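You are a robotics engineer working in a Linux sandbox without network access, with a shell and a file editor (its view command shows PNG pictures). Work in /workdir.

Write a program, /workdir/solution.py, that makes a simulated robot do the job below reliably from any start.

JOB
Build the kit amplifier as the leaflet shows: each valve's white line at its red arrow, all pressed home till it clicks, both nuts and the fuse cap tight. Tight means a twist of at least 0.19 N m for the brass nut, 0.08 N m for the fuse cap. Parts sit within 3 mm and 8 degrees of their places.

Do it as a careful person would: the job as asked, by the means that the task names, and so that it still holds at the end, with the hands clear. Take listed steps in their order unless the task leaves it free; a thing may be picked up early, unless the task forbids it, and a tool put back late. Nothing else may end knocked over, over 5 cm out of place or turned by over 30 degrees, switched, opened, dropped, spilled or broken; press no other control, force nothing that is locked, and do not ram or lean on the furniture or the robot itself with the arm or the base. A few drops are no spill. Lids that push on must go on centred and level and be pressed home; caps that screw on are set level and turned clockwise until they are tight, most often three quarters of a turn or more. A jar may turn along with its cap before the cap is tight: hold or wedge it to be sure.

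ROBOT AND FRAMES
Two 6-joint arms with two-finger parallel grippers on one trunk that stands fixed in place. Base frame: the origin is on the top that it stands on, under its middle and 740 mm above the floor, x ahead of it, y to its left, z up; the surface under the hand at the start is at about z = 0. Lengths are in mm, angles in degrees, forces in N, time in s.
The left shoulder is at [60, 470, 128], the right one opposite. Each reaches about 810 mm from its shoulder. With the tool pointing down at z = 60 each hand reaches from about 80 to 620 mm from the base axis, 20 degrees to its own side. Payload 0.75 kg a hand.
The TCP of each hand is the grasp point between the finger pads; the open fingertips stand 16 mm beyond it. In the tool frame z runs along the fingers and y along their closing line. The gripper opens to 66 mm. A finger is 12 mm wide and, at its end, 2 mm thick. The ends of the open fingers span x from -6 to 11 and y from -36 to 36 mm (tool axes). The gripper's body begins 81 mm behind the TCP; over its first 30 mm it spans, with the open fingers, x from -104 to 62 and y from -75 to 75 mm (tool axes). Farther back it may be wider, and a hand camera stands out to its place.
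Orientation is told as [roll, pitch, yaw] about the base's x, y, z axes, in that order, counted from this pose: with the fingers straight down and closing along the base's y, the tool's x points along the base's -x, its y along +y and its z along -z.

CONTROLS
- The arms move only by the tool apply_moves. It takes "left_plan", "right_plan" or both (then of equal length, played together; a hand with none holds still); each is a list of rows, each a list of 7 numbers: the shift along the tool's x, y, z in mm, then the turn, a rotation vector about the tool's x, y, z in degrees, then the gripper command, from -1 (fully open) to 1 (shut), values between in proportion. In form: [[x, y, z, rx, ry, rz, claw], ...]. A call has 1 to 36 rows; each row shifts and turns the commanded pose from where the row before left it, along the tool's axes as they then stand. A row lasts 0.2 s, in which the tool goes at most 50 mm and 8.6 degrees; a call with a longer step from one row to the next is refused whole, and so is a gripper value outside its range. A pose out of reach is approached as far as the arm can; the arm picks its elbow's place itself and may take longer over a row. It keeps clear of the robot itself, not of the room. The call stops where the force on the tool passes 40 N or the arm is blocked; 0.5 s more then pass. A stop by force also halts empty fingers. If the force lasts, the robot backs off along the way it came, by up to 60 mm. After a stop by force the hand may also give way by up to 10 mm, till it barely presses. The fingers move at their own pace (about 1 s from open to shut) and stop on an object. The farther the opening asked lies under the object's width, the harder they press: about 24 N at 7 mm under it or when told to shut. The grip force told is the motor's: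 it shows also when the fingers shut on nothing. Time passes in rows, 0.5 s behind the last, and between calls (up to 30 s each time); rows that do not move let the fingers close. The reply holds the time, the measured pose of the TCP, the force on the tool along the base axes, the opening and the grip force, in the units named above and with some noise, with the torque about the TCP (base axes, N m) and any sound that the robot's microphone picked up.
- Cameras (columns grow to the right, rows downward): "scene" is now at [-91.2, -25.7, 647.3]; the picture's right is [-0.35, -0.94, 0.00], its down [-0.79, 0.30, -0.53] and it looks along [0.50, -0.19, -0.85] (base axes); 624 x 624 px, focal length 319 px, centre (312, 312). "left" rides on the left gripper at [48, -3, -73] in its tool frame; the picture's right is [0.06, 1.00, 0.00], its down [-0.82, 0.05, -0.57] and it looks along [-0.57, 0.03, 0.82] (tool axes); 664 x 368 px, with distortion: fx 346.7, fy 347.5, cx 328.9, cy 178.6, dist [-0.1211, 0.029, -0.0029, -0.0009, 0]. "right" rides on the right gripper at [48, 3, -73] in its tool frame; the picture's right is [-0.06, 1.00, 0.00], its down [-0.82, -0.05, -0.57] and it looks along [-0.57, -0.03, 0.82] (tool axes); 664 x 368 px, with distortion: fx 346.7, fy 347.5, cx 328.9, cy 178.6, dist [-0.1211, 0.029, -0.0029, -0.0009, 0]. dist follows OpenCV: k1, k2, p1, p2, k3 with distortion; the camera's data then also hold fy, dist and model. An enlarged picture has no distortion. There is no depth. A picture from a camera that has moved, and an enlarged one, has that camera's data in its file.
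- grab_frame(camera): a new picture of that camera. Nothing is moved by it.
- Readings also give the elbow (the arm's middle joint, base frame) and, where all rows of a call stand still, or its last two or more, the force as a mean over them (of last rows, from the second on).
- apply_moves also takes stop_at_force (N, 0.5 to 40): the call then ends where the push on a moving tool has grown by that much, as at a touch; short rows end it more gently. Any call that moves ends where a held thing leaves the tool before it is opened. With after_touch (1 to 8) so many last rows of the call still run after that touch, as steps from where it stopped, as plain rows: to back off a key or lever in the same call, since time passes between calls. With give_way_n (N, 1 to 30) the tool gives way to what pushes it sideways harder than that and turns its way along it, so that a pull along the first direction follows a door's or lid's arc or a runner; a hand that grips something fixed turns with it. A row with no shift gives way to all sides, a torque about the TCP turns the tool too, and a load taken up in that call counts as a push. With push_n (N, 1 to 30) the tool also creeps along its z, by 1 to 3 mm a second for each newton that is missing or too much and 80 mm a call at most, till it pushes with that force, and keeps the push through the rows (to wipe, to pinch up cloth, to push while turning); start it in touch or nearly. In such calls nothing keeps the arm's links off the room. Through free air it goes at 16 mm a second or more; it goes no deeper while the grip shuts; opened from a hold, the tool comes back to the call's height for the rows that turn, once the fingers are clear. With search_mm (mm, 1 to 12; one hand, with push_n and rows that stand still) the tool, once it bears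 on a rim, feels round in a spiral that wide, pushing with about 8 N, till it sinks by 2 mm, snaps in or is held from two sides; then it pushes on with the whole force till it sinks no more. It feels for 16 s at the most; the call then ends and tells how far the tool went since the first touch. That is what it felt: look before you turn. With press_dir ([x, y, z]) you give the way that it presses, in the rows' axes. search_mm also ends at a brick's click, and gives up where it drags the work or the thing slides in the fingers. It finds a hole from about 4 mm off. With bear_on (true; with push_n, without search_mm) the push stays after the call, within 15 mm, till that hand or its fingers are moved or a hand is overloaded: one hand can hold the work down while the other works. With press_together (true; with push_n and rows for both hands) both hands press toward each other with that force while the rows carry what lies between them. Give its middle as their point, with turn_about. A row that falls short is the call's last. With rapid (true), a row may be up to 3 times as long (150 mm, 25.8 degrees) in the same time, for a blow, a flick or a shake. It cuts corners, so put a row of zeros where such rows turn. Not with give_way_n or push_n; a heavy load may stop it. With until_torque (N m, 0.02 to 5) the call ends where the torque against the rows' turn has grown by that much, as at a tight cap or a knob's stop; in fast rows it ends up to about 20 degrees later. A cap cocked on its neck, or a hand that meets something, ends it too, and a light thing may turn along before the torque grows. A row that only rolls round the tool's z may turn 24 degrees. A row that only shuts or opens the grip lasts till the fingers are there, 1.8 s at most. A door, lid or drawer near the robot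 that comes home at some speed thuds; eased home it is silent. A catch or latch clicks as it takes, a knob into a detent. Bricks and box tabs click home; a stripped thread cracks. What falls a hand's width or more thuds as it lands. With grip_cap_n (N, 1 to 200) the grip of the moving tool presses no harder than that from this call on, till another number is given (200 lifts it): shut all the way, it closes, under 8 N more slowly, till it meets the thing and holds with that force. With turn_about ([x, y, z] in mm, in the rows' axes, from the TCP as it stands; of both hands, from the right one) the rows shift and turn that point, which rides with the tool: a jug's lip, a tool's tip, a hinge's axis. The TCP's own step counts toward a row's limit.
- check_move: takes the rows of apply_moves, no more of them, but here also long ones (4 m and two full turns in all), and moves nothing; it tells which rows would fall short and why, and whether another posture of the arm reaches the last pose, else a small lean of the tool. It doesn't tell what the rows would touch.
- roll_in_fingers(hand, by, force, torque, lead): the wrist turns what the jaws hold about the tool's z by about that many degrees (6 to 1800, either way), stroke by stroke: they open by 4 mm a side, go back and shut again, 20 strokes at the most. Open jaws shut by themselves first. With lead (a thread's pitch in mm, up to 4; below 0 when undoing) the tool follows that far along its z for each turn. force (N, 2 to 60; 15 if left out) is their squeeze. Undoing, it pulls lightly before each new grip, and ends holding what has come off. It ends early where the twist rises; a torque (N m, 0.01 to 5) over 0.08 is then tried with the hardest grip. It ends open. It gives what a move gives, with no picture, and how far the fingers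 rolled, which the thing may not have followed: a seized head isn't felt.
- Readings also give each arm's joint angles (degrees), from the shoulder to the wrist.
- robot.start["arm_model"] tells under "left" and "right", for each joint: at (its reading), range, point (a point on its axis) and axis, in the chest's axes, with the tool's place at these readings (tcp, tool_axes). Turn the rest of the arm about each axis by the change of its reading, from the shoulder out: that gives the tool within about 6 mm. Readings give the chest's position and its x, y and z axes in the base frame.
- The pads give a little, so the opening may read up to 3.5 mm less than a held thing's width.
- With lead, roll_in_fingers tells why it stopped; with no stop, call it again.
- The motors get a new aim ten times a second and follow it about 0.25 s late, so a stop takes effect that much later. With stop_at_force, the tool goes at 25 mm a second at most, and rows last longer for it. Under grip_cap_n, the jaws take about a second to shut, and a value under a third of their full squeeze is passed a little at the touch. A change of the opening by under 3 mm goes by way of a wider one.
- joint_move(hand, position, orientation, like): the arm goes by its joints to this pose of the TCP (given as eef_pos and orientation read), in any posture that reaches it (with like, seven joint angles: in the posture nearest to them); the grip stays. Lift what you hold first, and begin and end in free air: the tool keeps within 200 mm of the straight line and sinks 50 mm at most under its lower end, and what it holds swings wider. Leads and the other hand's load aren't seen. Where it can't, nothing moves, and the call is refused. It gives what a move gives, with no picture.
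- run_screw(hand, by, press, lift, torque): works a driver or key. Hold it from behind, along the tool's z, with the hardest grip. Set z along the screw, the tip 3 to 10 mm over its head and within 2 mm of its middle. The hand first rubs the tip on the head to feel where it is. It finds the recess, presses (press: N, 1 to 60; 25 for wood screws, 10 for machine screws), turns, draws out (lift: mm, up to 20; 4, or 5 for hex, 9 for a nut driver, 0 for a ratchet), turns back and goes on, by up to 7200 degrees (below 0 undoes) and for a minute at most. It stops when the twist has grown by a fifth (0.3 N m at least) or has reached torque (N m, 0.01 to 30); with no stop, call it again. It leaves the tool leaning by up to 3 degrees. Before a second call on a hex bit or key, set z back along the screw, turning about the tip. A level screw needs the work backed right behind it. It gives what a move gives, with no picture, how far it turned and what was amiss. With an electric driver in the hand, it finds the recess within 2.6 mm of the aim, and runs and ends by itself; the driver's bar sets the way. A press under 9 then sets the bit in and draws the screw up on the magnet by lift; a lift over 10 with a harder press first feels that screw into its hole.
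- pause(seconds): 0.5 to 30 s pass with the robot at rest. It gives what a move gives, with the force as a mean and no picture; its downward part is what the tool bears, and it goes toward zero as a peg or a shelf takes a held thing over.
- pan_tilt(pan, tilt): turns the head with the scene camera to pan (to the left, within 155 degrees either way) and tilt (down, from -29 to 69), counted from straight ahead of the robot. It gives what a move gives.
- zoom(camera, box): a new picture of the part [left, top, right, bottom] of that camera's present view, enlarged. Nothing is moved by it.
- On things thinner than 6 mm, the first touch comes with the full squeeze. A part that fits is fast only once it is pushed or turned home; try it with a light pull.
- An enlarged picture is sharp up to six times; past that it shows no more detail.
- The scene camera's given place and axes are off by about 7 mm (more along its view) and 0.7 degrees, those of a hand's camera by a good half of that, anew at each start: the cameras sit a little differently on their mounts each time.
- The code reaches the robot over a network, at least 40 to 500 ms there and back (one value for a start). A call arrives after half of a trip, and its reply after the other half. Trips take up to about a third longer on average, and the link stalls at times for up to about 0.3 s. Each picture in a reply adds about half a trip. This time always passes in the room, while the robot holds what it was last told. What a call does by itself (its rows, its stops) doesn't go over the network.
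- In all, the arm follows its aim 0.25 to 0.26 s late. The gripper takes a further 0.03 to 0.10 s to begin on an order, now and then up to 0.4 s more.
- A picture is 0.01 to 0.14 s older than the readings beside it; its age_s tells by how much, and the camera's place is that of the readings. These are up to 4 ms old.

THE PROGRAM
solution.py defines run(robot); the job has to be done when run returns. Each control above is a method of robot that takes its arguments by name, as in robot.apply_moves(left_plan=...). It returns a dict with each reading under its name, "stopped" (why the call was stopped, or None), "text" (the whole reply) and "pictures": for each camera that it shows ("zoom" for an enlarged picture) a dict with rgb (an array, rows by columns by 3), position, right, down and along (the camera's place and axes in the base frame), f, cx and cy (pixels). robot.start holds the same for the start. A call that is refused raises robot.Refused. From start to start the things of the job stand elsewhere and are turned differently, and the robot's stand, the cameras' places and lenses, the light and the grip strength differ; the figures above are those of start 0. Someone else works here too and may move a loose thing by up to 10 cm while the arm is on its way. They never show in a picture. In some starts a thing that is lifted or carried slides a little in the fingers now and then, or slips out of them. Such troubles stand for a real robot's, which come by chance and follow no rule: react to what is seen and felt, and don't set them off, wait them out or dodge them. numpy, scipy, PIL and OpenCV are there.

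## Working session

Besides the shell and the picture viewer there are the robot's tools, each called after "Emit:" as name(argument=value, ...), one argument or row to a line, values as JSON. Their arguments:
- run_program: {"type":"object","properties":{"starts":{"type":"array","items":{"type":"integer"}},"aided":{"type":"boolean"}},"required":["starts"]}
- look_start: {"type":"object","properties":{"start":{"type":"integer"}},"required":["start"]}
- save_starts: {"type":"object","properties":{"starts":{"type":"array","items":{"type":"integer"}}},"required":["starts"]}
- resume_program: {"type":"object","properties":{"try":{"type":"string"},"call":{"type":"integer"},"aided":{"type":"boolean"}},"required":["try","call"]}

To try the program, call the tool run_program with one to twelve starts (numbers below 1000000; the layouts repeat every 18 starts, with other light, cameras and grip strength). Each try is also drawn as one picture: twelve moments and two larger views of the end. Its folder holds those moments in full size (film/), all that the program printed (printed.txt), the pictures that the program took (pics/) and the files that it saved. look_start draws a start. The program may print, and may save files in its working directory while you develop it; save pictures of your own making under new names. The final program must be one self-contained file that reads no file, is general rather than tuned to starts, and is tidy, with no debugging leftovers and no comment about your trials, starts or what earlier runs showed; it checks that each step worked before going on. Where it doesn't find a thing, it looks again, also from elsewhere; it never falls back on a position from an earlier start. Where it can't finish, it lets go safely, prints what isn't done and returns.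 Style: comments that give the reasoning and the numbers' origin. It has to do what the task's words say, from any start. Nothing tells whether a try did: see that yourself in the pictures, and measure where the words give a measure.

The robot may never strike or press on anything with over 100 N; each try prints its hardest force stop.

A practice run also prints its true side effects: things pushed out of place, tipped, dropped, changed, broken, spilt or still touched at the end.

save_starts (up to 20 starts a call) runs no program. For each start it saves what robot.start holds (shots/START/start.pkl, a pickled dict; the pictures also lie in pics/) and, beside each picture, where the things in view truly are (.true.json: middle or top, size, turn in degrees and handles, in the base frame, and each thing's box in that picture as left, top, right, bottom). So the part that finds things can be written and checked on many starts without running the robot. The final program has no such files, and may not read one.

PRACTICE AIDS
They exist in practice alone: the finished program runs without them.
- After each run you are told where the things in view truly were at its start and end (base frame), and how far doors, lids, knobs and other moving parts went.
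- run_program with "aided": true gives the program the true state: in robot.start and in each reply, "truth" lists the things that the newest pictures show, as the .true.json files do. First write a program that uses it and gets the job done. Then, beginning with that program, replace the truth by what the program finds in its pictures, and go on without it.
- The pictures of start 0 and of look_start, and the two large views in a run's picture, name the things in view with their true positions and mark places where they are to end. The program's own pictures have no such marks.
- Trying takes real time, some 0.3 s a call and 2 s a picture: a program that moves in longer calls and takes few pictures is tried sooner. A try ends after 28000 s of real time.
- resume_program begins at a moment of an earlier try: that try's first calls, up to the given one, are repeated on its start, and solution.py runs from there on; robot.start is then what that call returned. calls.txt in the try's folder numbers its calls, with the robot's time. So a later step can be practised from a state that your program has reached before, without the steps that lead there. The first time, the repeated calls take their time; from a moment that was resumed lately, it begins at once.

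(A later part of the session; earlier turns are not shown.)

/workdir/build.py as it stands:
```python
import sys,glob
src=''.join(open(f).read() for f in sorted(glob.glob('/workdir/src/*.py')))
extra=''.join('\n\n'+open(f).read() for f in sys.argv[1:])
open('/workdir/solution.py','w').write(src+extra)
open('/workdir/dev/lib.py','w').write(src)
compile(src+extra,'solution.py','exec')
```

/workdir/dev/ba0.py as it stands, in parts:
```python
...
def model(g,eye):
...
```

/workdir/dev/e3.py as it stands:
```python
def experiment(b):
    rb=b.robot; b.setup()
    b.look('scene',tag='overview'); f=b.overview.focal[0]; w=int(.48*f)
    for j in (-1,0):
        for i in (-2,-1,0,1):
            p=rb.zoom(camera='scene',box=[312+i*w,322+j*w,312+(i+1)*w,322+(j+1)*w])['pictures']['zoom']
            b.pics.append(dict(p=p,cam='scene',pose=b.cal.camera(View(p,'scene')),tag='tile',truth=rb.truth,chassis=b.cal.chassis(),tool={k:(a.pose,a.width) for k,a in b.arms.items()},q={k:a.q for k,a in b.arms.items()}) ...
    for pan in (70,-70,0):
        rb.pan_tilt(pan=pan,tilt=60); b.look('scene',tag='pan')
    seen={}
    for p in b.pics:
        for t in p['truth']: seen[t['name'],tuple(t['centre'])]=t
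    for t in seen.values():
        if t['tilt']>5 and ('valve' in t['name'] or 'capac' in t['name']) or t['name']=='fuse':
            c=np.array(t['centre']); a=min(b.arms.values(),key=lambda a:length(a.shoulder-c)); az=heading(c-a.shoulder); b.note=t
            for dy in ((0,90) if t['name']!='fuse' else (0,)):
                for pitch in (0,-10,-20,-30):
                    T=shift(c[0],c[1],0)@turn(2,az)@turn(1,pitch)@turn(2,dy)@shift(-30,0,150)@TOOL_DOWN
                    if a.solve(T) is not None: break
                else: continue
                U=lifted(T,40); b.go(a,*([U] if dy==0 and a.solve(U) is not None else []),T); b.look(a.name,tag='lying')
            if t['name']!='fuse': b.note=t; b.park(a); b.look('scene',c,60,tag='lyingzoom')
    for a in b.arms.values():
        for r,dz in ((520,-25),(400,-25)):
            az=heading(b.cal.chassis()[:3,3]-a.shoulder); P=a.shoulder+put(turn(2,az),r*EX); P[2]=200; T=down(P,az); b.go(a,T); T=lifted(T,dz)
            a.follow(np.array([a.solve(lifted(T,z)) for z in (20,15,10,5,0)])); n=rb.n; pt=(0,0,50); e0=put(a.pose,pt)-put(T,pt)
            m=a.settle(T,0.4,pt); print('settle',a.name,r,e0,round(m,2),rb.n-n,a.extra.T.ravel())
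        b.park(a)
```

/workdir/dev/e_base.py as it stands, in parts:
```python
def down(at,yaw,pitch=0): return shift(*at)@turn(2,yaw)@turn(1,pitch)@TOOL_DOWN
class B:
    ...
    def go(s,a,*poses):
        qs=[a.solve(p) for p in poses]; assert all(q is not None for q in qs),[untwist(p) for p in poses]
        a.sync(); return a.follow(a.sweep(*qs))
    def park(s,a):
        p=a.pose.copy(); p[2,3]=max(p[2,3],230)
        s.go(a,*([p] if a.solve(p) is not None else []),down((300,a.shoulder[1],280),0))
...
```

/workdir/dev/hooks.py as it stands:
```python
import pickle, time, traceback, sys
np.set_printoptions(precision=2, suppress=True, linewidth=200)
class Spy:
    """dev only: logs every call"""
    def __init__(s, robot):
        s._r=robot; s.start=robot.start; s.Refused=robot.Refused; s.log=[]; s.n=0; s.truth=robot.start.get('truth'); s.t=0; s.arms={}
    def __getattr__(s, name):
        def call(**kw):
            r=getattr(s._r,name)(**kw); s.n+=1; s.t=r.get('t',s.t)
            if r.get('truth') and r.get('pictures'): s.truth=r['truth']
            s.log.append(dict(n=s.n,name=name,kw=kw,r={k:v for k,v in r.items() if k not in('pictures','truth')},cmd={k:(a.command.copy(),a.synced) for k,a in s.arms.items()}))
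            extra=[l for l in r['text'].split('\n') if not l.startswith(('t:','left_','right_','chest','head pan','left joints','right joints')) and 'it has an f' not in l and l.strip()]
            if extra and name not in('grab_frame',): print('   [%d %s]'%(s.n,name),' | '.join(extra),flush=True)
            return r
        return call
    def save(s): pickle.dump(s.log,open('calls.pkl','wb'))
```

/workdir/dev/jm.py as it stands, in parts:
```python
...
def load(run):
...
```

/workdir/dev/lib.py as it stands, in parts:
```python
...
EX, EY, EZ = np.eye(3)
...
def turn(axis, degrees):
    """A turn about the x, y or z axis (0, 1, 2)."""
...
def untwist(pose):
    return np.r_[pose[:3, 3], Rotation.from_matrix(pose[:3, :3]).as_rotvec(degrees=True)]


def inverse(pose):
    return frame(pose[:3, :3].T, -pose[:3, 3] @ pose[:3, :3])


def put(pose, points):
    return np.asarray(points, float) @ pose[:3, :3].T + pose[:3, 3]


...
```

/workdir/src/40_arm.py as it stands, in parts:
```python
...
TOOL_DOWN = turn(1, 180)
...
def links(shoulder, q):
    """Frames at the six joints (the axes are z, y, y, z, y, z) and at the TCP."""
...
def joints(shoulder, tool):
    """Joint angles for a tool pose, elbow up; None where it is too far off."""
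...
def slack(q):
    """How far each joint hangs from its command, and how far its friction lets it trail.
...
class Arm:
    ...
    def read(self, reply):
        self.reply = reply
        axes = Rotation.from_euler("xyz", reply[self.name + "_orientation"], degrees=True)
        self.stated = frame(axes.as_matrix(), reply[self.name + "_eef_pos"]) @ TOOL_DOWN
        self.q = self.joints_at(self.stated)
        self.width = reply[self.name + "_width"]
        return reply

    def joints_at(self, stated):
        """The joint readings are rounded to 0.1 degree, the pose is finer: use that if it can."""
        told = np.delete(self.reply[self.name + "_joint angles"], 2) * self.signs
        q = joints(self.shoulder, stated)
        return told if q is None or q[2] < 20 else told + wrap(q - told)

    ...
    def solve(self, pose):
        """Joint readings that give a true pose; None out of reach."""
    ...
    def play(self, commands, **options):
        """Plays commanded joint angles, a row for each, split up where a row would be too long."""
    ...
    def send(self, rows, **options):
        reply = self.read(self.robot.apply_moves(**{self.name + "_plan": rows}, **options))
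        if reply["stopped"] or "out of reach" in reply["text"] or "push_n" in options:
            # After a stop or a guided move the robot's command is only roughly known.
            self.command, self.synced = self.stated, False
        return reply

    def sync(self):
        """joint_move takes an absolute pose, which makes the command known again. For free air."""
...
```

Emit:
run_program(
  starts=[18,19,20,21],
  aided=true,
)

```text
start 18: the program ran to its end; ended at 161 s after 86 calls; force stops 0; side effects: none; picture: runs/010_start18/film.png
truly, at the start (base frame, mm): amplifier chassis middle [218.0, -177.0, 54.0], turned 2.0 degrees; output transformer middle [380.0, 12.0, 22.0], turned -87.0 degrees; output transformer middle [463.0, 98.0, 22.0], turned 137.0 degrees; fuse middle [310.0, -571.0, 20.0], turned -90.0 degrees; brass nut middle [249.0, -5.0, 7.0], turned 37.0 degrees; brass nut middle [121.0, 102.0, 7.0], turned 0.0 degrees; plug-in capacitor middle [493.0, 181.0, 29.0], turned -5.0 degrees; plug-in capacitor middle [156.0, -23.0, 29.0], turned -178.0 degrees; rectifier valve middle [435.0, -365.0, 51.0], turned 53.0 degrees; small valve middle [306.0, -335.0, 29.0], turned 123.0 degrees; small valve middle [358.0, -514.0, 19.0], turned -20.0 degrees; valve shield middle [363.0, -315.0, 24.0], turned 83.0 degrees; valve shield middle [176.0, -310.0, 24.0], turned 86.0 degrees; power valve middle [452.0, -422.0, 48.0], turned 0.0 degrees; power valve middle [518.0, -609.0, 48.0], turned 44.0 degrees; fuse cap middle [207.0, -534.0, 15.0], turned -130.0 degrees
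truly, at the end (base frame, mm): amplifier chassis middle [218.0, -177.0, 54.0], turned 2.0 degrees; output transformer middle [380.0, 12.0, 22.0], turned -87.0 degrees; output transformer middle [463.0, 98.0, 22.0], turned 137.0 degrees; fuse middle [310.0, -571.0, 20.0], turned -90.0 degrees; brass nut middle [249.0, -5.0, 7.0], turned 37.0 degrees; brass nut middle [121.0, 102.0, 7.0], turned 0.0 degrees; plug-in capacitor middle [493.0, 181.0, 29.0], turned -5.0 degrees; plug-in capacitor middle [156.0, -23.0, 29.0], turned -178.0 degrees; rectifier valve middle [435.0, -365.0, 51.0], turned 53.0 degrees; small valve middle [306.0, -335.0, 29.0], turned 123.0 degrees; small valve middle [358.0, -514.0, 19.0], turned -20.0 degrees; valve shield middle [363.0, -315.0, 24.0], turned 83.0 degrees; valve shield middle [176.0, -310.0, 24.0], turned 86.0 degrees; power valve middle [452.0, -422.0, 48.0], turned 0.0 degrees; power valve middle [518.0, -609.0, 48.0], turned 44.0 degrees; fuse cap middle [207.0, -534.0, 15.0], turned -130.0 degrees
chassis [ 218.01 -178.56   -0.09   -0.01    0.      2.34] 0.7
settle left 520 [-0.4   2.77 -0.8 ] 0.7 6 [-0.01 -0.28  0.05  0.   -0.04  0.08 -0.07 -0.19 -0.01  0.    0.02 -0.11]
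settle left 400 [ 0.49 -1.75 -1.74] 0.32 6 [ 0.08 -0.16  0.14  0.    0.04  0.08 -0.07 -0.11 -0.01  0.    0.02 -0.11]
settle right 520 [-1.32 -3.03 -1.31] 0.5 6 [-0.14 -0.16 -0.01  0.15 -0.09 -0.11 -0.04  0.06  0.2   0.01 -0.02 -0.09]
settle right 400 [-0.24  0.64  0.92] 0.82 6 [ 0.03  0.07 -0.05 -0.28 -0.14 -0.11 -0.09 -0.04  0.08 -0.   -0.   -0.09]
real 197.18558073043823 sim 160.8

start 19: the program ran to its end; ended at 129 s after 81 calls; force stops 0; side effects: none; picture: runs/010_start19/film.png
truly, at the start (base frame, mm): amplifier chassis middle [215.0, -124.0, 54.0], turned -79.0 degrees; output transformer middle [374.0, 289.0, 22.0], turned 96.0 degrees; output transformer middle [444.0, 17.0, 22.0], turned -101.0 degrees; brass nut middle [129.0, 82.0, 7.0], turned -86.0 degrees; brass nut middle [140.0, 129.0, 7.0], turned 63.0 degrees; plug-in capacitor middle [448.0, 134.0, 29.0], turned -46.0 degrees; plug-in capacitor middle [518.0, 142.0, 29.0], turned 120.0 degrees; rectifier valve middle [479.0, -404.0, 18.0], turned 107.0 degrees; small valve middle [279.0, -357.0, 29.0], turned -63.0 degrees; small valve middle [310.0, -405.0, 37.0], turned -60.0 degrees; valve shield middle [405.0, -135.0, 24.0], turned -105.0 degrees; valve shield middle [332.0, -569.0, 24.0], turned 45.0 degrees; power valve middle [388.0, -245.0, 48.0], turned -3.0 degrees; power valve middle [395.0, -471.0, 53.0], turned -125.0 degrees; fuse cap middle [200.0, -397.0, 15.0], turned -47.0 degrees; pointer knob middle [375.0, 102.0, 10.0], turned -44.0 degrees
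truly, at the end (base frame, mm): amplifier chassis middle [215.0, -124.0, 54.0], turned -79.0 degrees; output transformer middle [374.0, 289.0, 22.0], turned 96.0 degrees; output transformer middle [444.0, 17.0, 22.0], turned -101.0 degrees; fuse middle [310.0, -471.0, 20.0], turned -90.0 degrees; brass nut middle [129.0, 82.0, 7.0], turned -86.0 degrees; brass nut middle [140.0, 129.0, 7.0], turned 63.0 degrees; plug-in capacitor middle [448.0, 134.0, 29.0], turned -46.0 degrees; plug-in capacitor middle [518.0, 142.0, 29.0], turned 120.0 degrees; rectifier valve middle [479.0, -404.0, 18.0], turned 107.0 degrees; small valve middle [279.0, -357.0, 29.0], turned -63.0 degrees; small valve middle [310.0, -405.0, 37.0], turned -60.0 degrees; valve shield middle [405.0, -135.0, 24.0], turned -105.0 degrees; valve shield middle [332.0, -569.0, 24.0], turned 45.0 degrees; power valve middle [388.0, -245.0, 48.0], turned -3.0 degrees; power valve middle [395.0, -471.0, 53.0], turned -125.0 degrees; fuse cap middle [200.0, -397.0, 15.0], turned -47.0 degrees
chassis [ 216.5  -124.26   -0.07   -0.      0.    -78.91] 0.68
settle left 520 [ 1.97 -2.55 -0.98] 0.84 6 [-0.15 -0.19 -0.07  0.04 -0.14  0.28 -0.08 -0.12 -0.03  0.    0.1  -0.11]
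settle left 400 [-0.8   1.93 -1.79] 1.46 6 [-0.09 -0.2   0.09  0.04  0.12  0.28 -0.08 -0.02  0.04  0.    0.09 -0.11]
settle right 520 [ 2.21 -1.31 -0.67] 1.05 6 [ 0.15 -0.24  0.32  0.01  0.23  0.09 -0.12 -0.05  0.17  0.    0.14 -0.12]
settle right 400 [-0.47 -0.45  0.  ] 0.34 1 [ 0.15 -0.23  0.06  0.01  0.15  0.09 -0.12 -0.07  0.12  0.    0.16 -0.12]
real 176.4059944152832 sim 128.8

start 20: the program ran to its end; ended at 154 s after 91 calls; force stops 0; side effects: none; picture: runs/010_start20/film.png
truly, at the start (base frame, mm): amplifier chassis middle [310.0, -20.0, 54.0], turned -90.0 degrees; output transformer middle [376.0, 279.0, 22.0], turned -59.0 degrees; output transformer middle [113.0, 209.0, 22.0], turned 153.0 degrees; fuse middle [310.0, -371.0, 20.0], turned -90.0 degrees; brass nut middle [65.0, 111.0, 7.0], turned 123.0 degrees; brass nut middle [262.0, 214.0, 7.0], turned 99.0 degrees; plug-in capacitor middle [144.0, -83.0, 29.0], turned 171.0 degrees; plug-in capacitor middle [242.0, 329.0, 29.0], turned -170.0 degrees; rectifier valve middle [322.0, -277.0, 33.0], turned 65.0 degrees; small valve middle [310.0, -239.0, 37.0], turned -110.0 degrees; small valve middle [249.0, -389.0, 11.0], turned 71.0 degrees; valve shield middle [128.0, -188.0, 24.0], turned 150.0 degrees; valve shield middle [491.0, -212.0, 24.0], turned 40.0 degrees; power valve middle [517.0, -281.0, 48.0], turned -46.0 degrees; power valve middle [536.0, -388.0, 48.0], turned 64.0 degrees; fuse cap middle [138.0, -238.0, 15.0], turned -160.0 degrees
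truly, at the end (base frame, mm): amplifier chassis middle [310.0, -20.0, 54.0], turned -90.0 degrees; output transformer middle [376.0, 279.0, 22.0], turned -59.0 degrees; output transformer middle [113.0, 209.0, 22.0], turned 153.0 degrees; fuse middle [310.0, -371.0, 20.0], turned -90.0 degrees; brass nut middle [65.0, 111.0, 7.0], turned 123.0 degrees; brass nut middle [262.0, 214.0, 7.0], turned 99.0 degrees; plug-in capacitor middle [144.0, -83.0, 29.0], turned 171.0 degrees; plug-in capacitor middle [242.0, 329.0, 29.0], turned -170.0 degrees; rectifier valve middle [322.0, -277.0, 33.0], turned 65.0 degrees; small valve middle [310.0, -239.0, 37.0], turned -110.0 degrees; small valve middle [249.0, -389.0, 11.0], turned 71.0 degrees; valve shield middle [128.0, -188.0, 24.0], turned 150.0 degrees; valve shield middle [491.0, -212.0, 24.0], turned 40.0 degrees; power valve middle [517.0, -281.0, 48.0], turned -46.0 degrees; power valve middle [536.0, -388.0, 48.0], turned 64.0 degrees; fuse cap middle [138.0, -238.0, 15.0], turned -160.0 degrees
chassis [310.53 -22.5   -0.12   0.01  -0.01 -90.16] 0.84
settle left 520 [ 0.39 -0.6   1.75] 2.19 6 [-0.09 -0.16  0.21 -0.03 -0.04  0.17 -0.1  -0.12 -0.1   0.   -0.01 -0.07]
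settle left 400 [ 0.05  0.78 -0.71] 0.39 5 [ 0.05 -0.15  0.12 -0.03 -0.02  0.17 -0.1  -0.05 -0.01  0.   -0.01 -0.07]
settle right 520 [-0.86  1.17 -0.88] 1.61 6 [-0.04 -0.48  0.52 -0.05 -0.34 -0.09 -0.1  -0.1   0.12 -0.    0.05 -0.01]
settle right 400 [-0.59 -0.44 -0.86] 1.05 6 [-0.04 -0.3   0.29 -0.05 -0.12 -0.09 -0.1  -0.19  0.01 -0.    0.04 -0.01]
real 200.68396401405334 sim 154.4

start 21: the program ran to its end; ended at 131 s after 84 calls; force stops 0; side effects: none; picture: runs/010_start21/film.png
truly, at the start (base frame, mm): amplifier chassis middle [310.0, -20.0, 54.0], turned -90.0 degrees; output transformer middle [63.0, 165.0, 22.0], turned -34.0 degrees; brass nut middle [113.0, 34.0, 7.0], turned -71.0 degrees; brass nut middle [173.0, 163.0, 7.0], turned -39.0 degrees; plug-in capacitor middle [159.0, 212.0, 29.0], turned 13.0 degrees; plug-in capacitor middle [102.0, 255.0, 29.0], turned 73.0 degrees; rectifier valve middle [447.0, -355.0, 51.0], turned 40.0 degrees; small valve middle [356.0, -199.0, 10.0], turned 78.0 degrees; small valve middle [310.0, -305.0, 37.0], turned -60.0 degrees; valve shield middle [237.0, -240.0, 24.0], turned -137.0 degrees; valve shield middle [395.0, -465.0, 24.0], turned -176.0 degrees; power valve middle [560.0, -259.0, 48.0], turned -20.0 degrees; power valve middle [475.0, -469.0, 48.0], turned 108.0 degrees; fuse cap middle [151.0, -246.0, 15.0], turned -22.0 degrees; pointer knob middle [385.0, 196.0, 10.0], turned -158.0 degrees; pointer knob middle [448.0, 117.0, 10.0], turned -82.0 degrees
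truly, at the end (base frame, mm): amplifier chassis middle [310.0, -20.0, 54.0], turned -90.0 degrees; output transformer middle [509.0, 338.0, 22.0], turned -163.0 degrees; output transformer middle [63.0, 165.0, 22.0], turned -34.0 degrees; fuse middle [310.0, -371.0, 20.0], turned -90.0 degrees; brass nut middle [113.0, 34.0, 7.0], turned -71.0 degrees; brass nut middle [173.0, 163.0, 7.0], turned -39.0 degrees; plug-in capacitor middle [159.0, 212.0, 29.0], turned 13.0 degrees; plug-in capacitor middle [102.0, 255.0, 29.0], turned 73.0 degrees; rectifier valve middle [447.0, -355.0, 51.0], turned 40.0 degrees; small valve middle [356.0, -199.0, 10.0], turned 78.0 degrees; small valve middle [310.0, -305.0, 37.0], turned -60.0 degrees; valve shield middle [237.0, -240.0, 24.0], turned -137.0 degrees; valve shield middle [395.0, -465.0, 24.0], turned -176.0 degrees; power valve middle [560.0, -259.0, 48.0], turned -20.0 degrees; power valve middle [475.0, -469.0, 48.0], turned 108.0 degrees; fuse cap middle [151.0, -246.0, 15.0], turned -22.0 degrees
chassis [307.33 -19.98  -0.04  -0.01   0.   -90.31] 0.77
settle left 520 [-0.12 -1.01 -0.52] 2.77 6 [-0.15 -0.23  0.38  0.   -0.42  0.12 -0.08 -0.24 -0.19  0.   -0.01 -0.14]
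settle left 400 [ 0.22  1.75 -2.31] 0.22 4 [ 0.04 -0.31  0.35  0.   -0.15  0.12 -0.1  -0.16 -0.16  0.   -0.02 -0.14]
settle right 520 [ 0.96  1.43 -0.17] 0.7 6 [-0.07 -0.17  0.21 -0.02 -0.16  0.06 -0.04 -0.19 -0.09  0.01  0.11 -0.17]
settle right 400 [-1.6  -1.4  -2.51] 0.99 6 [ 0.07  0.01 -0.1  -0.02  0.21  0.06 -0.05 -0.15 -0.1   0.01  0.07 -0.17]
real 176.50292229652405 sim 131.3
```

```bash
cd /workdir && cat > tmp/n.py <<'E'
exec(open('/workdir/dev/jm.py').read().split("if __name__")[0])
for run in ('runs/010_start21','runs/010_start20'):
  D=load(run); k=0
  for d in D:
    if len(d['c'])==4 and abs(d['c'][1]-d['q0']).max()<4:
        J=[0,1,2,4]
        print(d['n'],d['arm'][0],'prev',(d['c'][0]-d['q0'])[J],'lead',(d['c'][1]-d['q0'])[J],'rest',(d['c'][3]-d['q0'])[J],'moved',(d['q1']-d['q0'])[J])
E
python3 tmp/n.py | head -36
```

```text
55 l prev [ 0.23 -1.14 -1.11  0.53] lead [ 0.47 -2.3  -0.19  0.42] rest [ 0.22 -1.4  -0.7   0.42] moved [ 0.16  0.02 -0.12  0.29]
56 l prev [ 0.05 -1.42 -0.59  0.13] lead [-0.13 -1.52 -0.79  0.42] rest [ 0.1  -1.3  -0.81  0.42] moved [ 0.01 -0.06  0.18  0.17]
57 l prev [ 0.09 -1.24 -0.99  0.25] lead [ 0.11 -0.22 -1.74  0.42] rest [ 0.15 -1.13 -1.19  0.42] moved [ 0.01 -0.05 -0.05  0.09]
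58 l prev [ 0.13 -1.08 -1.14  0.33] lead [ 0.32  0.02 -1.99  0.42] rest [ 0.18 -0.95 -1.36  0.42] moved [ 0.09  0.07 -0.12  0.45]
59 l prev [ 0.1  -1.02 -1.24 -0.02] lead [ 0.14  0.33 -2.52  0.43] rest [ 0.15 -0.67 -1.84  0.43] moved [-0.01  0.49 -1.12  0.43]
60 l prev [ 0.16 -1.16 -0.73 -0.  ] lead [ 0.43  0.14 -1.82  0.43] rest [ 0.2  -0.86 -1.18  0.43] moved [ 0.02  0.22 -0.26  0.63]
63 l prev [-0.06 -0.91 -0.94  0.09] lead [-0.32 -1.71 -1.8   0.15] rest [ 0.01 -0.95 -1.15  0.14] moved [ 0.   -0.52 -0.31 -0.06]
64 l prev [ 0.01 -0.42 -0.83  0.21] lead [-0.46  0.41 -0.19  0.14] rest [-0.13 -0.32 -0.77  0.14] moved [-0.07  0.28  0.33 -0.01]
65 l prev [-0.06 -0.6  -1.09  0.16] lead [-0.38  0.03 -1.77  0.14] rest [-0.08 -0.59 -1.15  0.14] moved [ 0.02  0.06 -0.29  0.03]
66 l prev [-0.11 -0.64 -0.86  0.12] lead [-0.31 -0.27 -0.6   0.14] rest [-0.09 -0.62 -0.87  0.14] moved [-0.04  0.08  0.05 -0.03]
70 r prev [ 0.1  -1.51 -0.37  0.22] lead [ 0.16 -2.6   0.53  0.06] rest [ 0.09 -1.79  0.09  0.06] moved [-0.03 -0.18  0.86 -0.28]
71 r prev [ 0.11 -1.61 -0.76  0.34] lead [ 0.23 -2.66 -0.88  0.06] rest [ 0.1  -1.83 -0.57  0.06] moved [ 0.05 -0.49  0.01 -0.33]
72 r prev [ 0.05 -1.34 -0.58  0.39] lead [ 0.11 -0.04 -1.77  1.01] rest [ 0.08 -0.85 -1.37  1.06] moved [-0.01  0.06 -0.15  0.79]
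73 r prev [ 0.09 -0.91 -1.23  0.27] lead [-0.18  0.1  -1.8   0.15] rest [ 0.02 -0.84 -1.25  0.15] moved [ 0.01  0.08 -0.06 -0.02]
74 r prev [ 0.02 -0.92 -1.18  0.17] lead [-0.19  0.16 -1.88  0.15] rest [ 0.02 -0.84 -1.27  0.15] moved [-0.    0.22 -0.55  0.33]
75 r prev [ 0.02 -1.06 -0.72 -0.18] lead [-0.18  0.2  -1.67  0.15] rest [ 0.02 -0.81 -1.08  0.15] moved [-0.02  0.69 -0.68  0.49]
78 r prev [ 0.02 -1.13 -0.55 -0.35] lead [-0.31 -1.73 -1.46 -0.22] rest [-0.03 -1.09 -0.88 -0.22] moved [ 0.05 -0.16 -0.5  -0.22]
79 r prev [-0.09 -0.92 -0.38 -0.  ] lead [-0.03 -1.52  0.4  -0.22] rest [-0.05 -1.03 -0.15 -0.22] moved [-0.01 -0.    0.33 -0.02]
80 r prev [-0.04 -1.02 -0.49 -0.2 ] lead [ 0.37 -1.56 -0.67 -0.22] rest [ 0.07 -1.03 -0.48 -0.22] moved [ 0.15 -0.   -0.06 -0.13]
81 r prev [-0.08 -1.03 -0.42 -0.09] lead [ 0.15 -1.84  0.23 -0.22] rest [-0.02 -1.11 -0.3  -0.22] moved [ 0.01 -0.1   0.07 -0.09]
82 r prev [-0.03 -1.01 -0.38 -0.13] lead [-0.23 -1.75  0.26 -0.22] rest [-0.09 -1.07 -0.29 -0.22] moved [ 0.04 -0.1   0.23 -0.03]
83 r prev [-0.13 -0.97 -0.52 -0.2 ] lead [-0.39 -1.06 -0.89 -0.22] rest [-0.14 -0.99 -0.51 -0.22] moved [-0.05 -0.06 -0.01 -0.24]
61 l prev [ 0.1  -0.83 -0.81 -0.07] lead [ 0.12  0.04 -0.08 -0.05] rest [ 0.16 -0.75 -0.75 -0.05] moved [-0.01  0.53  0.17 -0.  ]
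62 l prev [ 0.17 -1.28 -0.92 -0.05] lead [ 0.27 -2.28 -0.61 -0.04] rest [ 0.18 -1.45 -0.91 -0.04] moved [-0.01 -0.   -0.43 -0.27]
63 l prev [ 0.19 -1.45 -0.48  0.23] lead [ 0.47 -2.65  0.51 -0.05] rest [ 0.22 -1.75 -0.16 -0.05] moved [ 0.01 -0.55  0.79 -0.54]
64 l prev [ 0.21 -1.2  -0.95  0.5 ] lead [ 0.39 -2.49  0.35 -0.05] rest [ 0.21 -1.58 -0.32 -0.05] moved [ 0.06 -0.63  0.93 -0.7 ]
65 l prev [ 0.15 -0.95 -1.25  0.65] lead [-0.29  0.45 -2.79  1.42] rest [ 0.04 -0.44 -2.15  1.35] moved [-0.01  0.83 -1.65  1.21]
66 l prev [ 0.05 -1.28 -0.5   0.14] lead [-0.24 -2.32  0.43  0.05] rest [ 0.03 -1.46 -0.09  0.05] moved [-0.03 -0.03  0.5  -0.26]
69 l prev [ 0.07 -0.89 -0.73 -0.12] lead [-0.22 -0.87 -1.45  0.03] rest [ 0.04 -0.81 -0.92  0.03] moved [ 0.02  0.05 -0.31 -0.13]
70 l prev [ 0.01 -0.86 -0.61  0.16] lead [-0.4  -1.6   0.09  0.03] rest [-0.06 -0.94 -0.41  0.03] moved [-0.01 -0.21  0.25 -0.13]
71 l prev [-0.05 -0.73 -0.66  0.16] lead [-0.41 -0.86 -0.03  0.03] rest [-0.1  -0.78 -0.54  0.03] moved [-0.01 -0.02  0.34  0.09]
72 l prev [-0.09 -0.76 -0.87 -0.06] lead [-0.37 -0.18 -1.47  0.03] rest [-0.11 -0.71 -0.98  0.03] moved [-0.06  0.23 -0.48  0.15]
73 l prev [-0.05 -0.94 -0.5  -0.13] lead [-0.06 -1.38 -0.16  0.03] rest [-0.05 -0.89 -0.57  0.03] moved [-0.01 -0.03  0.03 -0.01]
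77 r prev [-0.22 -1.01 -1.23  0.7 ] lead [-0.5  -2.1  -0.41  0.49] rest [-0.2  -1.26 -0.89  0.49] moved [-0.17 -0.44  0.69 -0.05]
78 r prev [-0.03 -0.82 -1.58  0.54] lead [ 0.29  0.05 -2.13  0.49] rest [ 0.03 -0.76 -1.7   0.49] moved [ 0.01  0.19 -0.75  0.36]
79 r prev [ 0.02 -0.95 -0.95  0.12] lead [ 0.39  0.12 -1.64  0.49] rest [ 0.09 -0.7  -1.28  0.49] moved [-0.04 -0.08  0.2   0.28]
```

```bash
cd /workdir && cat > dev/e4.py <<'E'
def experiment(b):
    rb=b.robot; a=b.arms['right']; b.park(a); J=[0,1,2,4]; out=open('o.txt','w')
    def P(*x): print(*x,file=out,flush=True)
    for r in (520,380):
        T=down(a.shoulder+put(turn(2,20),r*EX)+(0,0,62),20); b.go(a,T); a.synced=False; a.sync(); c0=a.joints_at(a.command); c0=joints(a.shoulder,a.command); q0=a.q.copy(); P('r',r,(c0-q0)[J])
        last=np.zeros(6)
        for j,amp in ((2,2),(1,2),(4,1)):
          for n in (1,6):
            for v in (amp,-amp,0):
                d=np.zeros(6); d[j]=v
                a.play([c0+last+(d-last)*(k+1)/n for k in range(n)]); last=d; q1=a.q.copy()
                a.read(rb.pause(seconds=1.5)); P('j',j,'n',n,'v',v,(q1-q0)[J],'later',(a.q-q0)[J])
E
python3 build.py dev/hooks.py dev/e_base.py dev/e4.py
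```

```text
(no output)
```

Emit:
run_program(
  starts=[21],
  aided=true,
)

```text
start 21: the program ran to its end; ended at 131 s after 78 calls; force stops 0; side effects: none; picture: runs/011_start21/film.png
truly, at the start (base frame, mm): amplifier chassis middle [310.0, -20.0, 54.0], turned -90.0 degrees; output transformer middle [63.0, 165.0, 22.0], turned -34.0 degrees; brass nut middle [113.0, 34.0, 7.0], turned -71.0 degrees; brass nut middle [173.0, 163.0, 7.0], turned -39.0 degrees; plug-in capacitor middle [159.0, 212.0, 29.0], turned 13.0 degrees; plug-in capacitor middle [102.0, 255.0, 29.0], turned 73.0 degrees; rectifier valve middle [447.0, -355.0, 51.0], turned 40.0 degrees; small valve middle [356.0, -199.0, 10.0], turned 78.0 degrees; small valve middle [310.0, -305.0, 37.0], turned -60.0 degrees; valve shield middle [237.0, -240.0, 24.0], turned -137.0 degrees; valve shield middle [395.0, -465.0, 24.0], turned -176.0 degrees; power valve middle [560.0, -259.0, 48.0], turned -20.0 degrees; power valve middle [475.0, -469.0, 48.0], turned 108.0 degrees; fuse cap middle [151.0, -246.0, 15.0], turned -22.0 degrees; pointer knob middle [385.0, 196.0, 10.0], turned -158.0 degrees; pointer knob middle [448.0, 117.0, 10.0], turned -82.0 degrees
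truly, at the end (base frame, mm): amplifier chassis middle [310.0, -20.0, 54.0], turned -90.0 degrees; output transformer middle [63.0, 165.0, 22.0], turned -34.0 degrees; brass nut middle [113.0, 34.0, 7.0], turned -71.0 degrees; brass nut middle [173.0, 163.0, 7.0], turned -39.0 degrees; plug-in capacitor middle [159.0, 212.0, 29.0], turned 13.0 degrees; plug-in capacitor middle [102.0, 255.0, 29.0], turned 73.0 degrees; rectifier valve middle [447.0, -355.0, 51.0], turned 40.0 degrees; small valve middle [356.0, -199.0, 10.0], turned 78.0 degrees; small valve middle [310.0, -305.0, 37.0], turned -60.0 degrees; valve shield middle [237.0, -240.0, 24.0], turned -137.0 degrees; valve shield middle [395.0, -465.0, 24.0], turned -176.0 degrees; power valve middle [560.0, -259.0, 48.0], turned -20.0 degrees; power valve middle [475.0, -469.0, 48.0], turned 108.0 degrees; fuse cap middle [151.0, -246.0, 15.0], turned -22.0 degrees; pointer knob middle [385.0, 196.0, 10.0], turned -158.0 degrees; pointer knob middle [448.0, 117.0, 10.0], turned -82.0 degrees
real 136.27265977859497 sim 131.4
```

```bash
cd /workdir && cat runs/011_start21/o.txt
```

```text
r 520 [ 0.09 -1.84  0.16 -0.3 ]
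j 2 n 1 v 2 [ 0.02  0.01  1.88 -0.18] later [ 0.03 -0.1   2.13 -0.32]
j 2 n 1 v -2 [ 0.   -0.29 -0.58 -0.33] later [ 0.03 -0.29 -0.95 -0.26]
j 2 n 1 v 0 [ 0.03 -0.2   0.1  -0.1 ] later [ 0.04 -0.23  0.31 -0.18]
j 2 n 6 v 2 [ 0.04 -0.17  2.39 -0.51] later [ 0.06 -0.23  2.51 -0.58]
j 2 n 6 v -2 [ 0.06 -0.39 -0.59 -0.32] later [ 0.06 -0.38 -0.77 -0.25]
j 2 n 6 v 0 [ 0.07 -0.4   0.6  -0.29] later [ 0.08 -0.37  0.48 -0.21]
j 1 n 1 v 2 [ 0.04  0.76  0.38 -0.24] later [ 0.03  0.84  0.3  -0.25]
j 1 n 1 v -2 [ 0.04 -0.83 -0.85  0.48] later [ 0.07 -1.23 -0.74  0.27]
j 1 n 1 v 0 [ 0.05 -0.84 -0.39 -0.07] later [ 0.06 -0.83  0.   -0.27]
j 1 n 6 v 2 [ 0.07  0.76  0.56 -0.42] later [ 0.08  0.76  0.63 -0.49]
j 1 n 6 v -2 [ 0.1  -1.76  0.55 -0.2 ] later [ 0.09 -1.76  0.44 -0.08]
j 1 n 6 v 0 [ 0.13 -1.16  0.6  -0.44] later [ 0.14 -1.13  0.58 -0.46]
j 4 n 1 v 1 [ 0.1  -0.86  0.32  0.83] later [ 0.1  -0.8   0.17  0.93]
j 4 n 1 v -1 [ 0.12 -0.76  0.15 -0.98] later [ 0.12 -0.86  0.35 -1.19]
j 4 n 1 v 0 [ 0.13 -0.79  0.66 -1.06] later [ 0.14 -0.75  0.62 -0.97]
j 4 n 6 v 1 [ 0.13 -0.62  0.59  0.63] later [ 0.14 -0.71  0.71  0.5 ]
j 4 n 6 v -1 [ 0.11 -0.69  0.25 -1.06] later [ 0.11 -0.67  0.22 -1.06]
j 4 n 6 v 0 [ 0.13 -0.68  0.7  -0.81] later [ 0.12 -0.68  0.67 -0.69]
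r 380 [ 0.08 -1.01 -0.19  0.28]
j 2 n 1 v 2 [0.01 0.06 1.85 0.29] later [0.08 0.02 2.06 0.22]
j 2 n 1 v -2 [ 0.05  0.03 -1.12  0.28] later [ 0.11  0.01 -1.25  0.23]
j 2 n 1 v 0 [ 0.06 -0.03 -0.08  0.11] later [ 0.09 -0.02  0.12  0.2 ]
j 2 n 6 v 2 [ 0.12 -0.03  1.77  0.27] later [ 0.12 -0.07  1.85  0.22]
j 2 n 6 v -2 [ 0.08 -0.11 -1.4   0.4 ] later [ 0.12 -0.14 -1.39  0.33]
j 2 n 6 v 0 [ 0.12 -0.15 -0.    0.15] later [ 0.11 -0.14  0.03  0.22]
j 1 n 1 v 2 [0.12 1.28 0.19 0.23] later [0.12 1.34 0.19 0.26]
j 1 n 1 v -2 [ 0.11 -1.64  0.25  0.19] later [ 0.12 -1.69  0.3   0.19]
j 1 n 1 v 0 [ 0.14 -0.96  0.28  0.07] later [ 0.16 -0.96  0.36 -0.  ]
j 1 n 6 v 2 [ 0.13  1.15  0.52 -0.07] later [0.13 1.22 0.45 0.03]
j 1 n 6 v -2 [ 0.12 -1.94  0.44  0.1 ] later [ 0.1  -2.02  0.49  0.02]
j 1 n 6 v 0 [ 0.06 -0.85  0.47  0.17] later [ 0.06 -0.83  0.45  0.18]
j 4 n 1 v 1 [ 0.04 -0.74  0.34  1.  ] later [ 0.03 -0.76  0.38  0.97]
j 4 n 1 v -1 [ 0.06 -0.74  0.36 -0.62] later [ 0.06 -0.76  0.4  -0.74]
j 4 n 1 v 0 [ 0.05 -0.63  0.36 -0.12] later [ 0.06 -0.65  0.41 -0.17]
j 4 n 6 v 1 [ 0.02 -0.56  0.39  0.97] later [ 0.02 -0.56  0.41  0.95]
j 4 n 6 v -1 [ 0.07 -0.52  0.35 -0.53] later [ 0.06 -0.5   0.33 -0.53]
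j 4 n 6 v 0 [ 0.07 -0.53  0.38  0.05] later [ 0.09 -0.48  0.32  0.16]
```

```bash
cd /workdir && cat > dev/e4.py <<'E'
def experiment(b):
    rb=b.robot; a=b.arms['right']; b.park(a); J=[0,1,2,4]; out=open('o.txt','w')
    def P(*x): print(*x,file=out,flush=True)
    def jm(q):
        goal=links(a.shoulder,q)[-1]; turns=Rotation.from_matrix((goal@TOOL_DOWN)[:3,:3]).as_euler("xyz",degrees=True)
        a.read(rb.joint_move(hand=a.name,position=goal[:3,3].tolist(),orientation=turns.tolist(),like=a.reply["right_joint angles"])); a.command=goal
    for r in (520,):
        T=down(a.shoulder+put(turn(2,20),r*EX)+(0,0,62),20); b.go(a,T); q0=a.q.copy(); c0=q0-slack(q0)[0]; jm(c0); P('r',r,(c0-q0)[J])
        for j,amp in ((2,2),(1,2),(4,1),(4,.5)):
            for v in (amp,-amp,0,amp,-amp,0):
                d=np.zeros(6); d[j]=v; t=rb.t
                jm(c0+d); q1=a.q.copy(); t=rb.t-t
                a.send([[0,0,0,0,0,0,-1]]); P('j',j,'v',v,(q1-q0)[J],'later',(a.q-q0)[J],'%.1f'%t)
    # the pole
    a=b.arms['left']; b.park(a); a.sync()
    for yaw in (0,45,90,135,180,-135,-90,-45):
        for az,z in ((0,40),(90,40),(45,200)):
            T0=down(put(turn(2,az),(200,0,z)),yaw-60)
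            if a.solve(T0) is None: continue
            st=untwist(inverse(a.command)@T0); d=T0[:3,:3].T@put(turn(2,az),-5*EX)
            try: r=rb.check_move(left_plan=[[*map(float,st),-1]]+[[*map(float,d),0,0,0,-1]]*34); P(yaw-60,az,z,r['text'][:300])
            except Exception as e: P(e)
    print('.'*2000)
E
python3 build.py dev/hooks.py dev/e_base.py dev/e4.py
```

```text
(no output)
```

Emit:
run_program(
  starts=[21],
)

```text
start 21: the program ran to its end; ended at 52 s after 77 calls; force stops 0; side effects: none; picture: runs/012_start21/film.png
truly, at the start (base frame, mm): amplifier chassis middle [310.0, -20.0, 54.0], turned -90.0 degrees; output transformer middle [63.0, 165.0, 22.0], turned -34.0 degrees; brass nut middle [113.0, 34.0, 7.0], turned -71.0 degrees; brass nut middle [173.0, 163.0, 7.0], turned -39.0 degrees; plug-in capacitor middle [159.0, 212.0, 29.0], turned 13.0 degrees; plug-in capacitor middle [102.0, 255.0, 29.0], turned 73.0 degrees; rectifier valve middle [447.0, -355.0, 51.0], turned 40.0 degrees; small valve middle [356.0, -199.0, 10.0], turned 78.0 degrees; small valve middle [310.0, -305.0, 37.0], turned -60.0 degrees; valve shield middle [237.0, -240.0, 24.0], turned -137.0 degrees; valve shield middle [395.0, -465.0, 24.0], turned -176.0 degrees; power valve middle [560.0, -259.0, 48.0], turned -20.0 degrees; power valve middle [475.0, -469.0, 48.0], turned 108.0 degrees; fuse cap middle [151.0, -246.0, 15.0], turned -22.0 degrees; pointer knob middle [385.0, 196.0, 10.0], turned -158.0 degrees; pointer knob middle [448.0, 117.0, 10.0], turned -82.0 degrees
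truly, at the end (base frame, mm): amplifier chassis middle [310.0, -20.0, 54.0], turned -90.0 degrees; output transformer middle [509.0, 338.0, 22.0], turned -163.0 degrees; output transformer middle [63.0, 165.0, 22.0], turned -34.0 degrees; brass nut middle [113.0, 34.0, 7.0], turned -71.0 degrees; brass nut middle [173.0, 163.0, 7.0], turned -39.0 degrees; plug-in capacitor middle [159.0, 212.0, 29.0], turned 13.0 degrees; plug-in capacitor middle [102.0, 255.0, 29.0], turned 73.0 degrees; rectifier valve middle [447.0, -355.0, 51.0], turned 40.0 degrees; small valve middle [356.0, -199.0, 10.0], turned 78.0 degrees; small valve middle [310.0, -305.0, 37.0], turned -60.0 degrees; valve shield middle [237.0, -240.0, 24.0], turned -137.0 degrees; valve shield middle [395.0, -465.0, 24.0], turned -176.0 degrees; power valve middle [560.0, -259.0, 48.0], turned -20.0 degrees; power valve middle [475.0, -469.0, 48.0], turned 108.0 degrees; fuse cap middle [151.0, -246.0, 15.0], turned -22.0 degrees; pointer knob middle [385.0, 196.0, 10.0], turned -158.0 degrees
6, 17, 18, 19, 20, 21, 22, 23, 24, 25, 26, 27, 28, 29, 30, 31, 32, 33, 34, 35 (row 15: the arm would meet the robot's body; short by 3.0 mm and 0.0 degrees; no clear posture reaches the last pose from here)
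   [77 check_move] left hand would fall short: row 35 (row 35: the arm would meet the robot's body; short by 6.0 mm and 0.0 degrees; no clear posture reaches the last pose from here; it does with the tool turned by [4.0, 14.0, 0.0] degrees about the base axes)
................................................................................................................................................................................................................................................................................................................................................................................................................................................................................................................................................................................................................................................................................................................................................................................................................................................................................................................................................................................................................................................................................................................................................................................................................................................................................................................................................................................................................................................................................................................................................................................................................................................................................................................................................................................................................................................................................................................................................................................................................................................................................
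real 73.0946946144104 sim 50.7
```

```bash
cd /workdir && cat runs/012_start21/o.txt | cut -c1-260
```

```text
r 520 [ 0.   -1.4  -0.54 -0.  ]
j 2 v 2 [ 0.02  0.04  1.56 -0.01] later [-0.02 -0.    1.82 -0.12] 0.8
j 2 v -2 [ 0.04 -0.18 -1.56  0.14] later [ 0.02 -0.2  -1.82  0.11] 0.8
j 2 v 0 [-0.02 -0.04 -0.91  0.46] later [-0.01 -0.14 -0.66  0.3 ] 0.9
j 2 v 2 [ 0.   -0.06  1.51  0.26] later [ 0.01 -0.05  1.49  0.36] 0.9
j 2 v -2 [-0.02 -0.25 -1.13 -0.11] later [ 0.01 -0.29 -1.14 -0.18] 0.9
j 2 v 0 [-0.02 -0.18 -0.04 -0.39] later [ 0.03 -0.2  -0.01  0.01] 0.8
j 1 v 2 [-0.01  0.93 -0.2  -0.14] later [-0.01  0.94 -0.1  -0.23] 0.8
j 1 v -2 [-0.01 -1.5   0.07 -0.06] later [ 0.02 -1.43 -0.12  0.26] 0.9
j 1 v 0 [ 0.   -0.93  0.    0.13] later [ 0.01 -0.89 -0.05  0.13] 0.8
j 1 v 2 [0.   1.25 0.1  0.15] later [0.   1.24 0.16 0.1 ] 0.8
j 1 v -2 [ 0.03 -1.52 -0.09 -0.19] later [ 0.03 -1.56 -0.04 -0.2 ] 0.8
j 1 v 0 [-0.   -1.03  0.03 -0.1 ] later [-0.01 -0.63  0.02  0.31] 0.8
j 4 v 1 [ 0.01 -0.57 -0.09  0.96] later [ 0.02 -0.6  -0.03  0.93] 0.8
j 4 v -1 [-0.01 -0.61  0.07 -1.26] later [-0.01 -0.59  0.05 -1.26] 0.8
j 4 v 0 [ 0.02 -0.51 -0.08 -0.3 ] later [-0.01 -0.58  0.07  0.01] 0.8
j 4 v 1 [ 0.   -0.5  -0.07  0.57] later [-0.   -0.47 -0.11  0.68] 0.8
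j 4 v -1 [ 0.01 -0.62  0.01 -0.59] later [ 0.02 -0.61  0.01 -1.  ] 0.8
j 4 v 0 [ 0.   -0.54  0.2  -0.66] later [ 0.02 -0.59  0.36 -0.47] 0.8
j 4 v 0.5 [ 0.02 -0.58  0.31  0.18] later [ 0.02 -0.53  0.21  0.42] 0.8
j 4 v -0.5 [ 0.01 -0.53 -0.18  0.21] later [ 0.01 -0.48 -0.3   0.28] 0.8
j 4 v 0 [ 0.02 -0.36 -0.37 -0.07] later [ 0.03 -0.43 -0.26  0.18] 0.8
j 4 v 0.5 [ 0.02 -0.42  0.05  0.18] later [ 0.02 -0.46  0.14  0.13] 0.8
j 4 v -0.5 [-0.01 -0.43 -0.21 -0.26] later [-0.01 -0.51 -0.04 -0.45] 0.8
j 4 v 0 [-0.01 -0.42 -0.2  -0.17] later [-0.01 -0.46 -0.11 -0.22] 0.8
-60 0 40 left hand would fall short: row 22, 23, 24, 25, 26, 27, 28, 29, 30, 31, 32, 33, 34, 35 (row 22: the arm would meet the robot's body; short by 3.0 mm and 0.0 degrees; no clear posture reaches the last pose from here)
-60 90 40 left hand would fall short: row 27, 28, 29, 30, 31, 32, 33, 34, 35 (row 27: the arm would meet the robot's body; short by 3.0 mm and 0.0 degrees; no clear posture reaches the last pose from here)
-60 45 200 left hand would fall short: row 34, 35 (row 34: the arm would meet the robot's body; short by 7.0 mm and 0.0 degrees; no clear posture reaches the last pose from here; it does with the tool turned by [-15.0, 26.0, 0.0] degrees about the base axes)
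-15 0 40 left hand would fall short: row 28, 29, 30, 31, 32, 33, 34, 35 (row 28: the arm would meet the robot's body; short by 7.0 mm and 0.0 degrees; no clear posture reaches the last pose from here)
-15 90 40 left hand would fall short: row 22, 23, 24, 25, 26, 27, 28, 29, 30, 31, 32, 33, 34, 35 (row 22: the arm would meet the robot's body; short by 4.0 mm and 0.0 degrees; no clear posture reaches the last pose from here)
-15 45 200 every row is in reach
30 0 40 left hand would fall short: row 27, 28, 29, 30, 31, 32, 33, 34, 35 (row 27: the arm would meet the robot's body; short by 6.0 mm and 0.0 degrees; no clear posture reaches the last pose from here)
30 90 40 left hand would fall short: row 23, 24, 25, 26, 27, 28, 29, 30, 31, 32, 33, 34, 35 (row 23: the arm would meet the robot's body; short by 8.0 mm and 0.0 degrees; no clear posture reaches the last pose from here)
30 45 200 every row is in reach
75 0 40 left hand would fall short: row 22, 23, 24, 25, 26, 27, 28, 29, 30, 31, 32, 33, 34, 35 (row 22: the arm would meet the robot's body; short by 6.0 mm and 0.0 degrees; no clear posture reaches the last pose from here)
75 45 200 left hand would fall short: row 35 (row 35: the arm would meet the robot's body; short by 7.0 mm and 0.0 degrees; no clear posture reaches the last pose from here; it does with the tool turned by [-13.0, -8.0, 0.0] degrees about the base axes)
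120 0 40 left hand would fall short: row 1, 2, 3, 4, 5, 6, 7, 8, 9, 10, 11, 12, 13, 14, 15, 16, 17, 18, 19, 20, 21, 22, 23, 24, 25, 26, 27, 28, 29, 30, 31, 32, 33, 34, 35 (row 1: joint 6 at its end (1 is at the shoulder); short by 63.0 mm and 15.0 degrees; no 
120 90 40 left hand would fall short: row 1, 2, 3, 4, 5, 6, 7, 8, 9, 10, 11, 12, 13, 14, 15, 16, 17, 18, 19, 20, 21, 22, 23, 24, 25, 26, 27, 28, 29, 30, 31, 32, 33, 34, 35 (row 1: joint 6 at its end (1 is at the shoulder); short by 119.0 mm and 30.0 degrees; n
120 45 200 left hand would fall short: row 1, 2, 3, 4, 5, 6, 7, 8, 9, 10, 11, 12, 13, 14, 15, 16, 17, 18, 19, 20, 21, 22, 23, 24, 25, 26, 27, 28, 29, 30, 31, 32, 33, 34, 35 (row 1: joint 6 at its end (1 is at the shoulder); short by 47.0 mm and 16.0 degrees; n
-195 0 40 left hand would fall short: row 1, 2, 3, 4, 5, 6, 7, 8, 9, 10, 11, 12, 13, 14, 15, 16, 17, 18, 19, 20, 21, 22, 23, 24, 25, 26, 27, 28, 29, 30, 31, 32, 33, 34, 35 (row 1: joint 6 at its end (1 is at the shoulder); short by 168.0 mm and 51.0 degrees; n
-195 90 40 left hand would fall short: row 1, 2, 3, 4, 5, 6, 7, 8, 9, 10, 11, 12, 13, 14, 15, 16, 17, 18, 19, 20, 21, 22, 23, 24, 25, 26, 27, 28, 29, 30, 31, 32, 33, 34, 35 (row 1: joint 6 at its end (1 is at the shoulder); short by 178.0 mm and 62.0 degrees; 
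-195 45 200 left hand would fall short: row 1, 2, 3, 4, 5, 6, 7, 8, 9, 10, 11, 12, 13, 14, 15, 16, 17, 18, 19, 20, 21, 22, 23, 24, 25, 26, 27, 28, 29, 30, 31, 32, 33, 34, 35 (row 1: joint 6 at its end (1 is at the shoulder); short by 114.0 mm and 50.0 degrees;
-150 0 40 left hand would fall short: row 27, 28, 29, 30, 31, 32, 33, 34, 35 (row 27: the arm would meet the robot's body; short by 3.0 mm and 0.0 degrees; no clear posture reaches the last pose from here)
-150 90 40 left hand would fall short: row 23, 24, 25, 26, 27, 28, 29, 30, 31, 32, 33, 34, 35 (row 23: the arm would meet the robot's body; short by 6.0 mm and 0.0 degrees; no clear posture reaches the last pose from here)
-150 45 200 left hand would fall short: row 28, 29, 30, 31, 32, 33, 34, 35 (row 28: the arm would meet the robot's body; short by 7.0 mm and 0.0 degrees; no clear posture reaches the last pose from here; it does with the tool turned by [13.0, 8.0, 0.0] degrees
-105 0 40 left hand would fall short: row 22, 23, 24, 25, 26, 27, 28, 29, 30, 31, 32, 33, 34, 35 (row 22: the arm would meet the robot's body; short by 4.0 mm and 0.0 degrees; no clear posture reaches the last pose from here)
-105 90 40 left hand would fall short: row 15, 16, 17, 18, 19, 20, 21, 22, 23, 24, 25, 26, 27, 28, 29, 30, 31, 32, 33, 34, 35 (row 15: the arm would meet the robot's body; short by 3.0 mm and 0.0 degrees; no clear posture reaches the last pose from here)
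-105 45 200 left hand would fall short: row 35 (row 35: the arm would meet the robot's body; short by 6.0 mm and 0.0 degrees; no clear posture reaches the last pose from here; it does with the tool turned by [4.0, 14.0, 0.0] degrees about the base axes)
```

```bash
cd /workdir
python3 - <<'E'
s=open('dev/e3.py').read()
s=s[:s.index('    for a in b.arms.values():\n        for r,dz')]
open('dev/e3.py','w').write(s)
E
python3 build.py dev/hooks.py dev/e_base.py dev/e3.py
```

```text
(no output)
```

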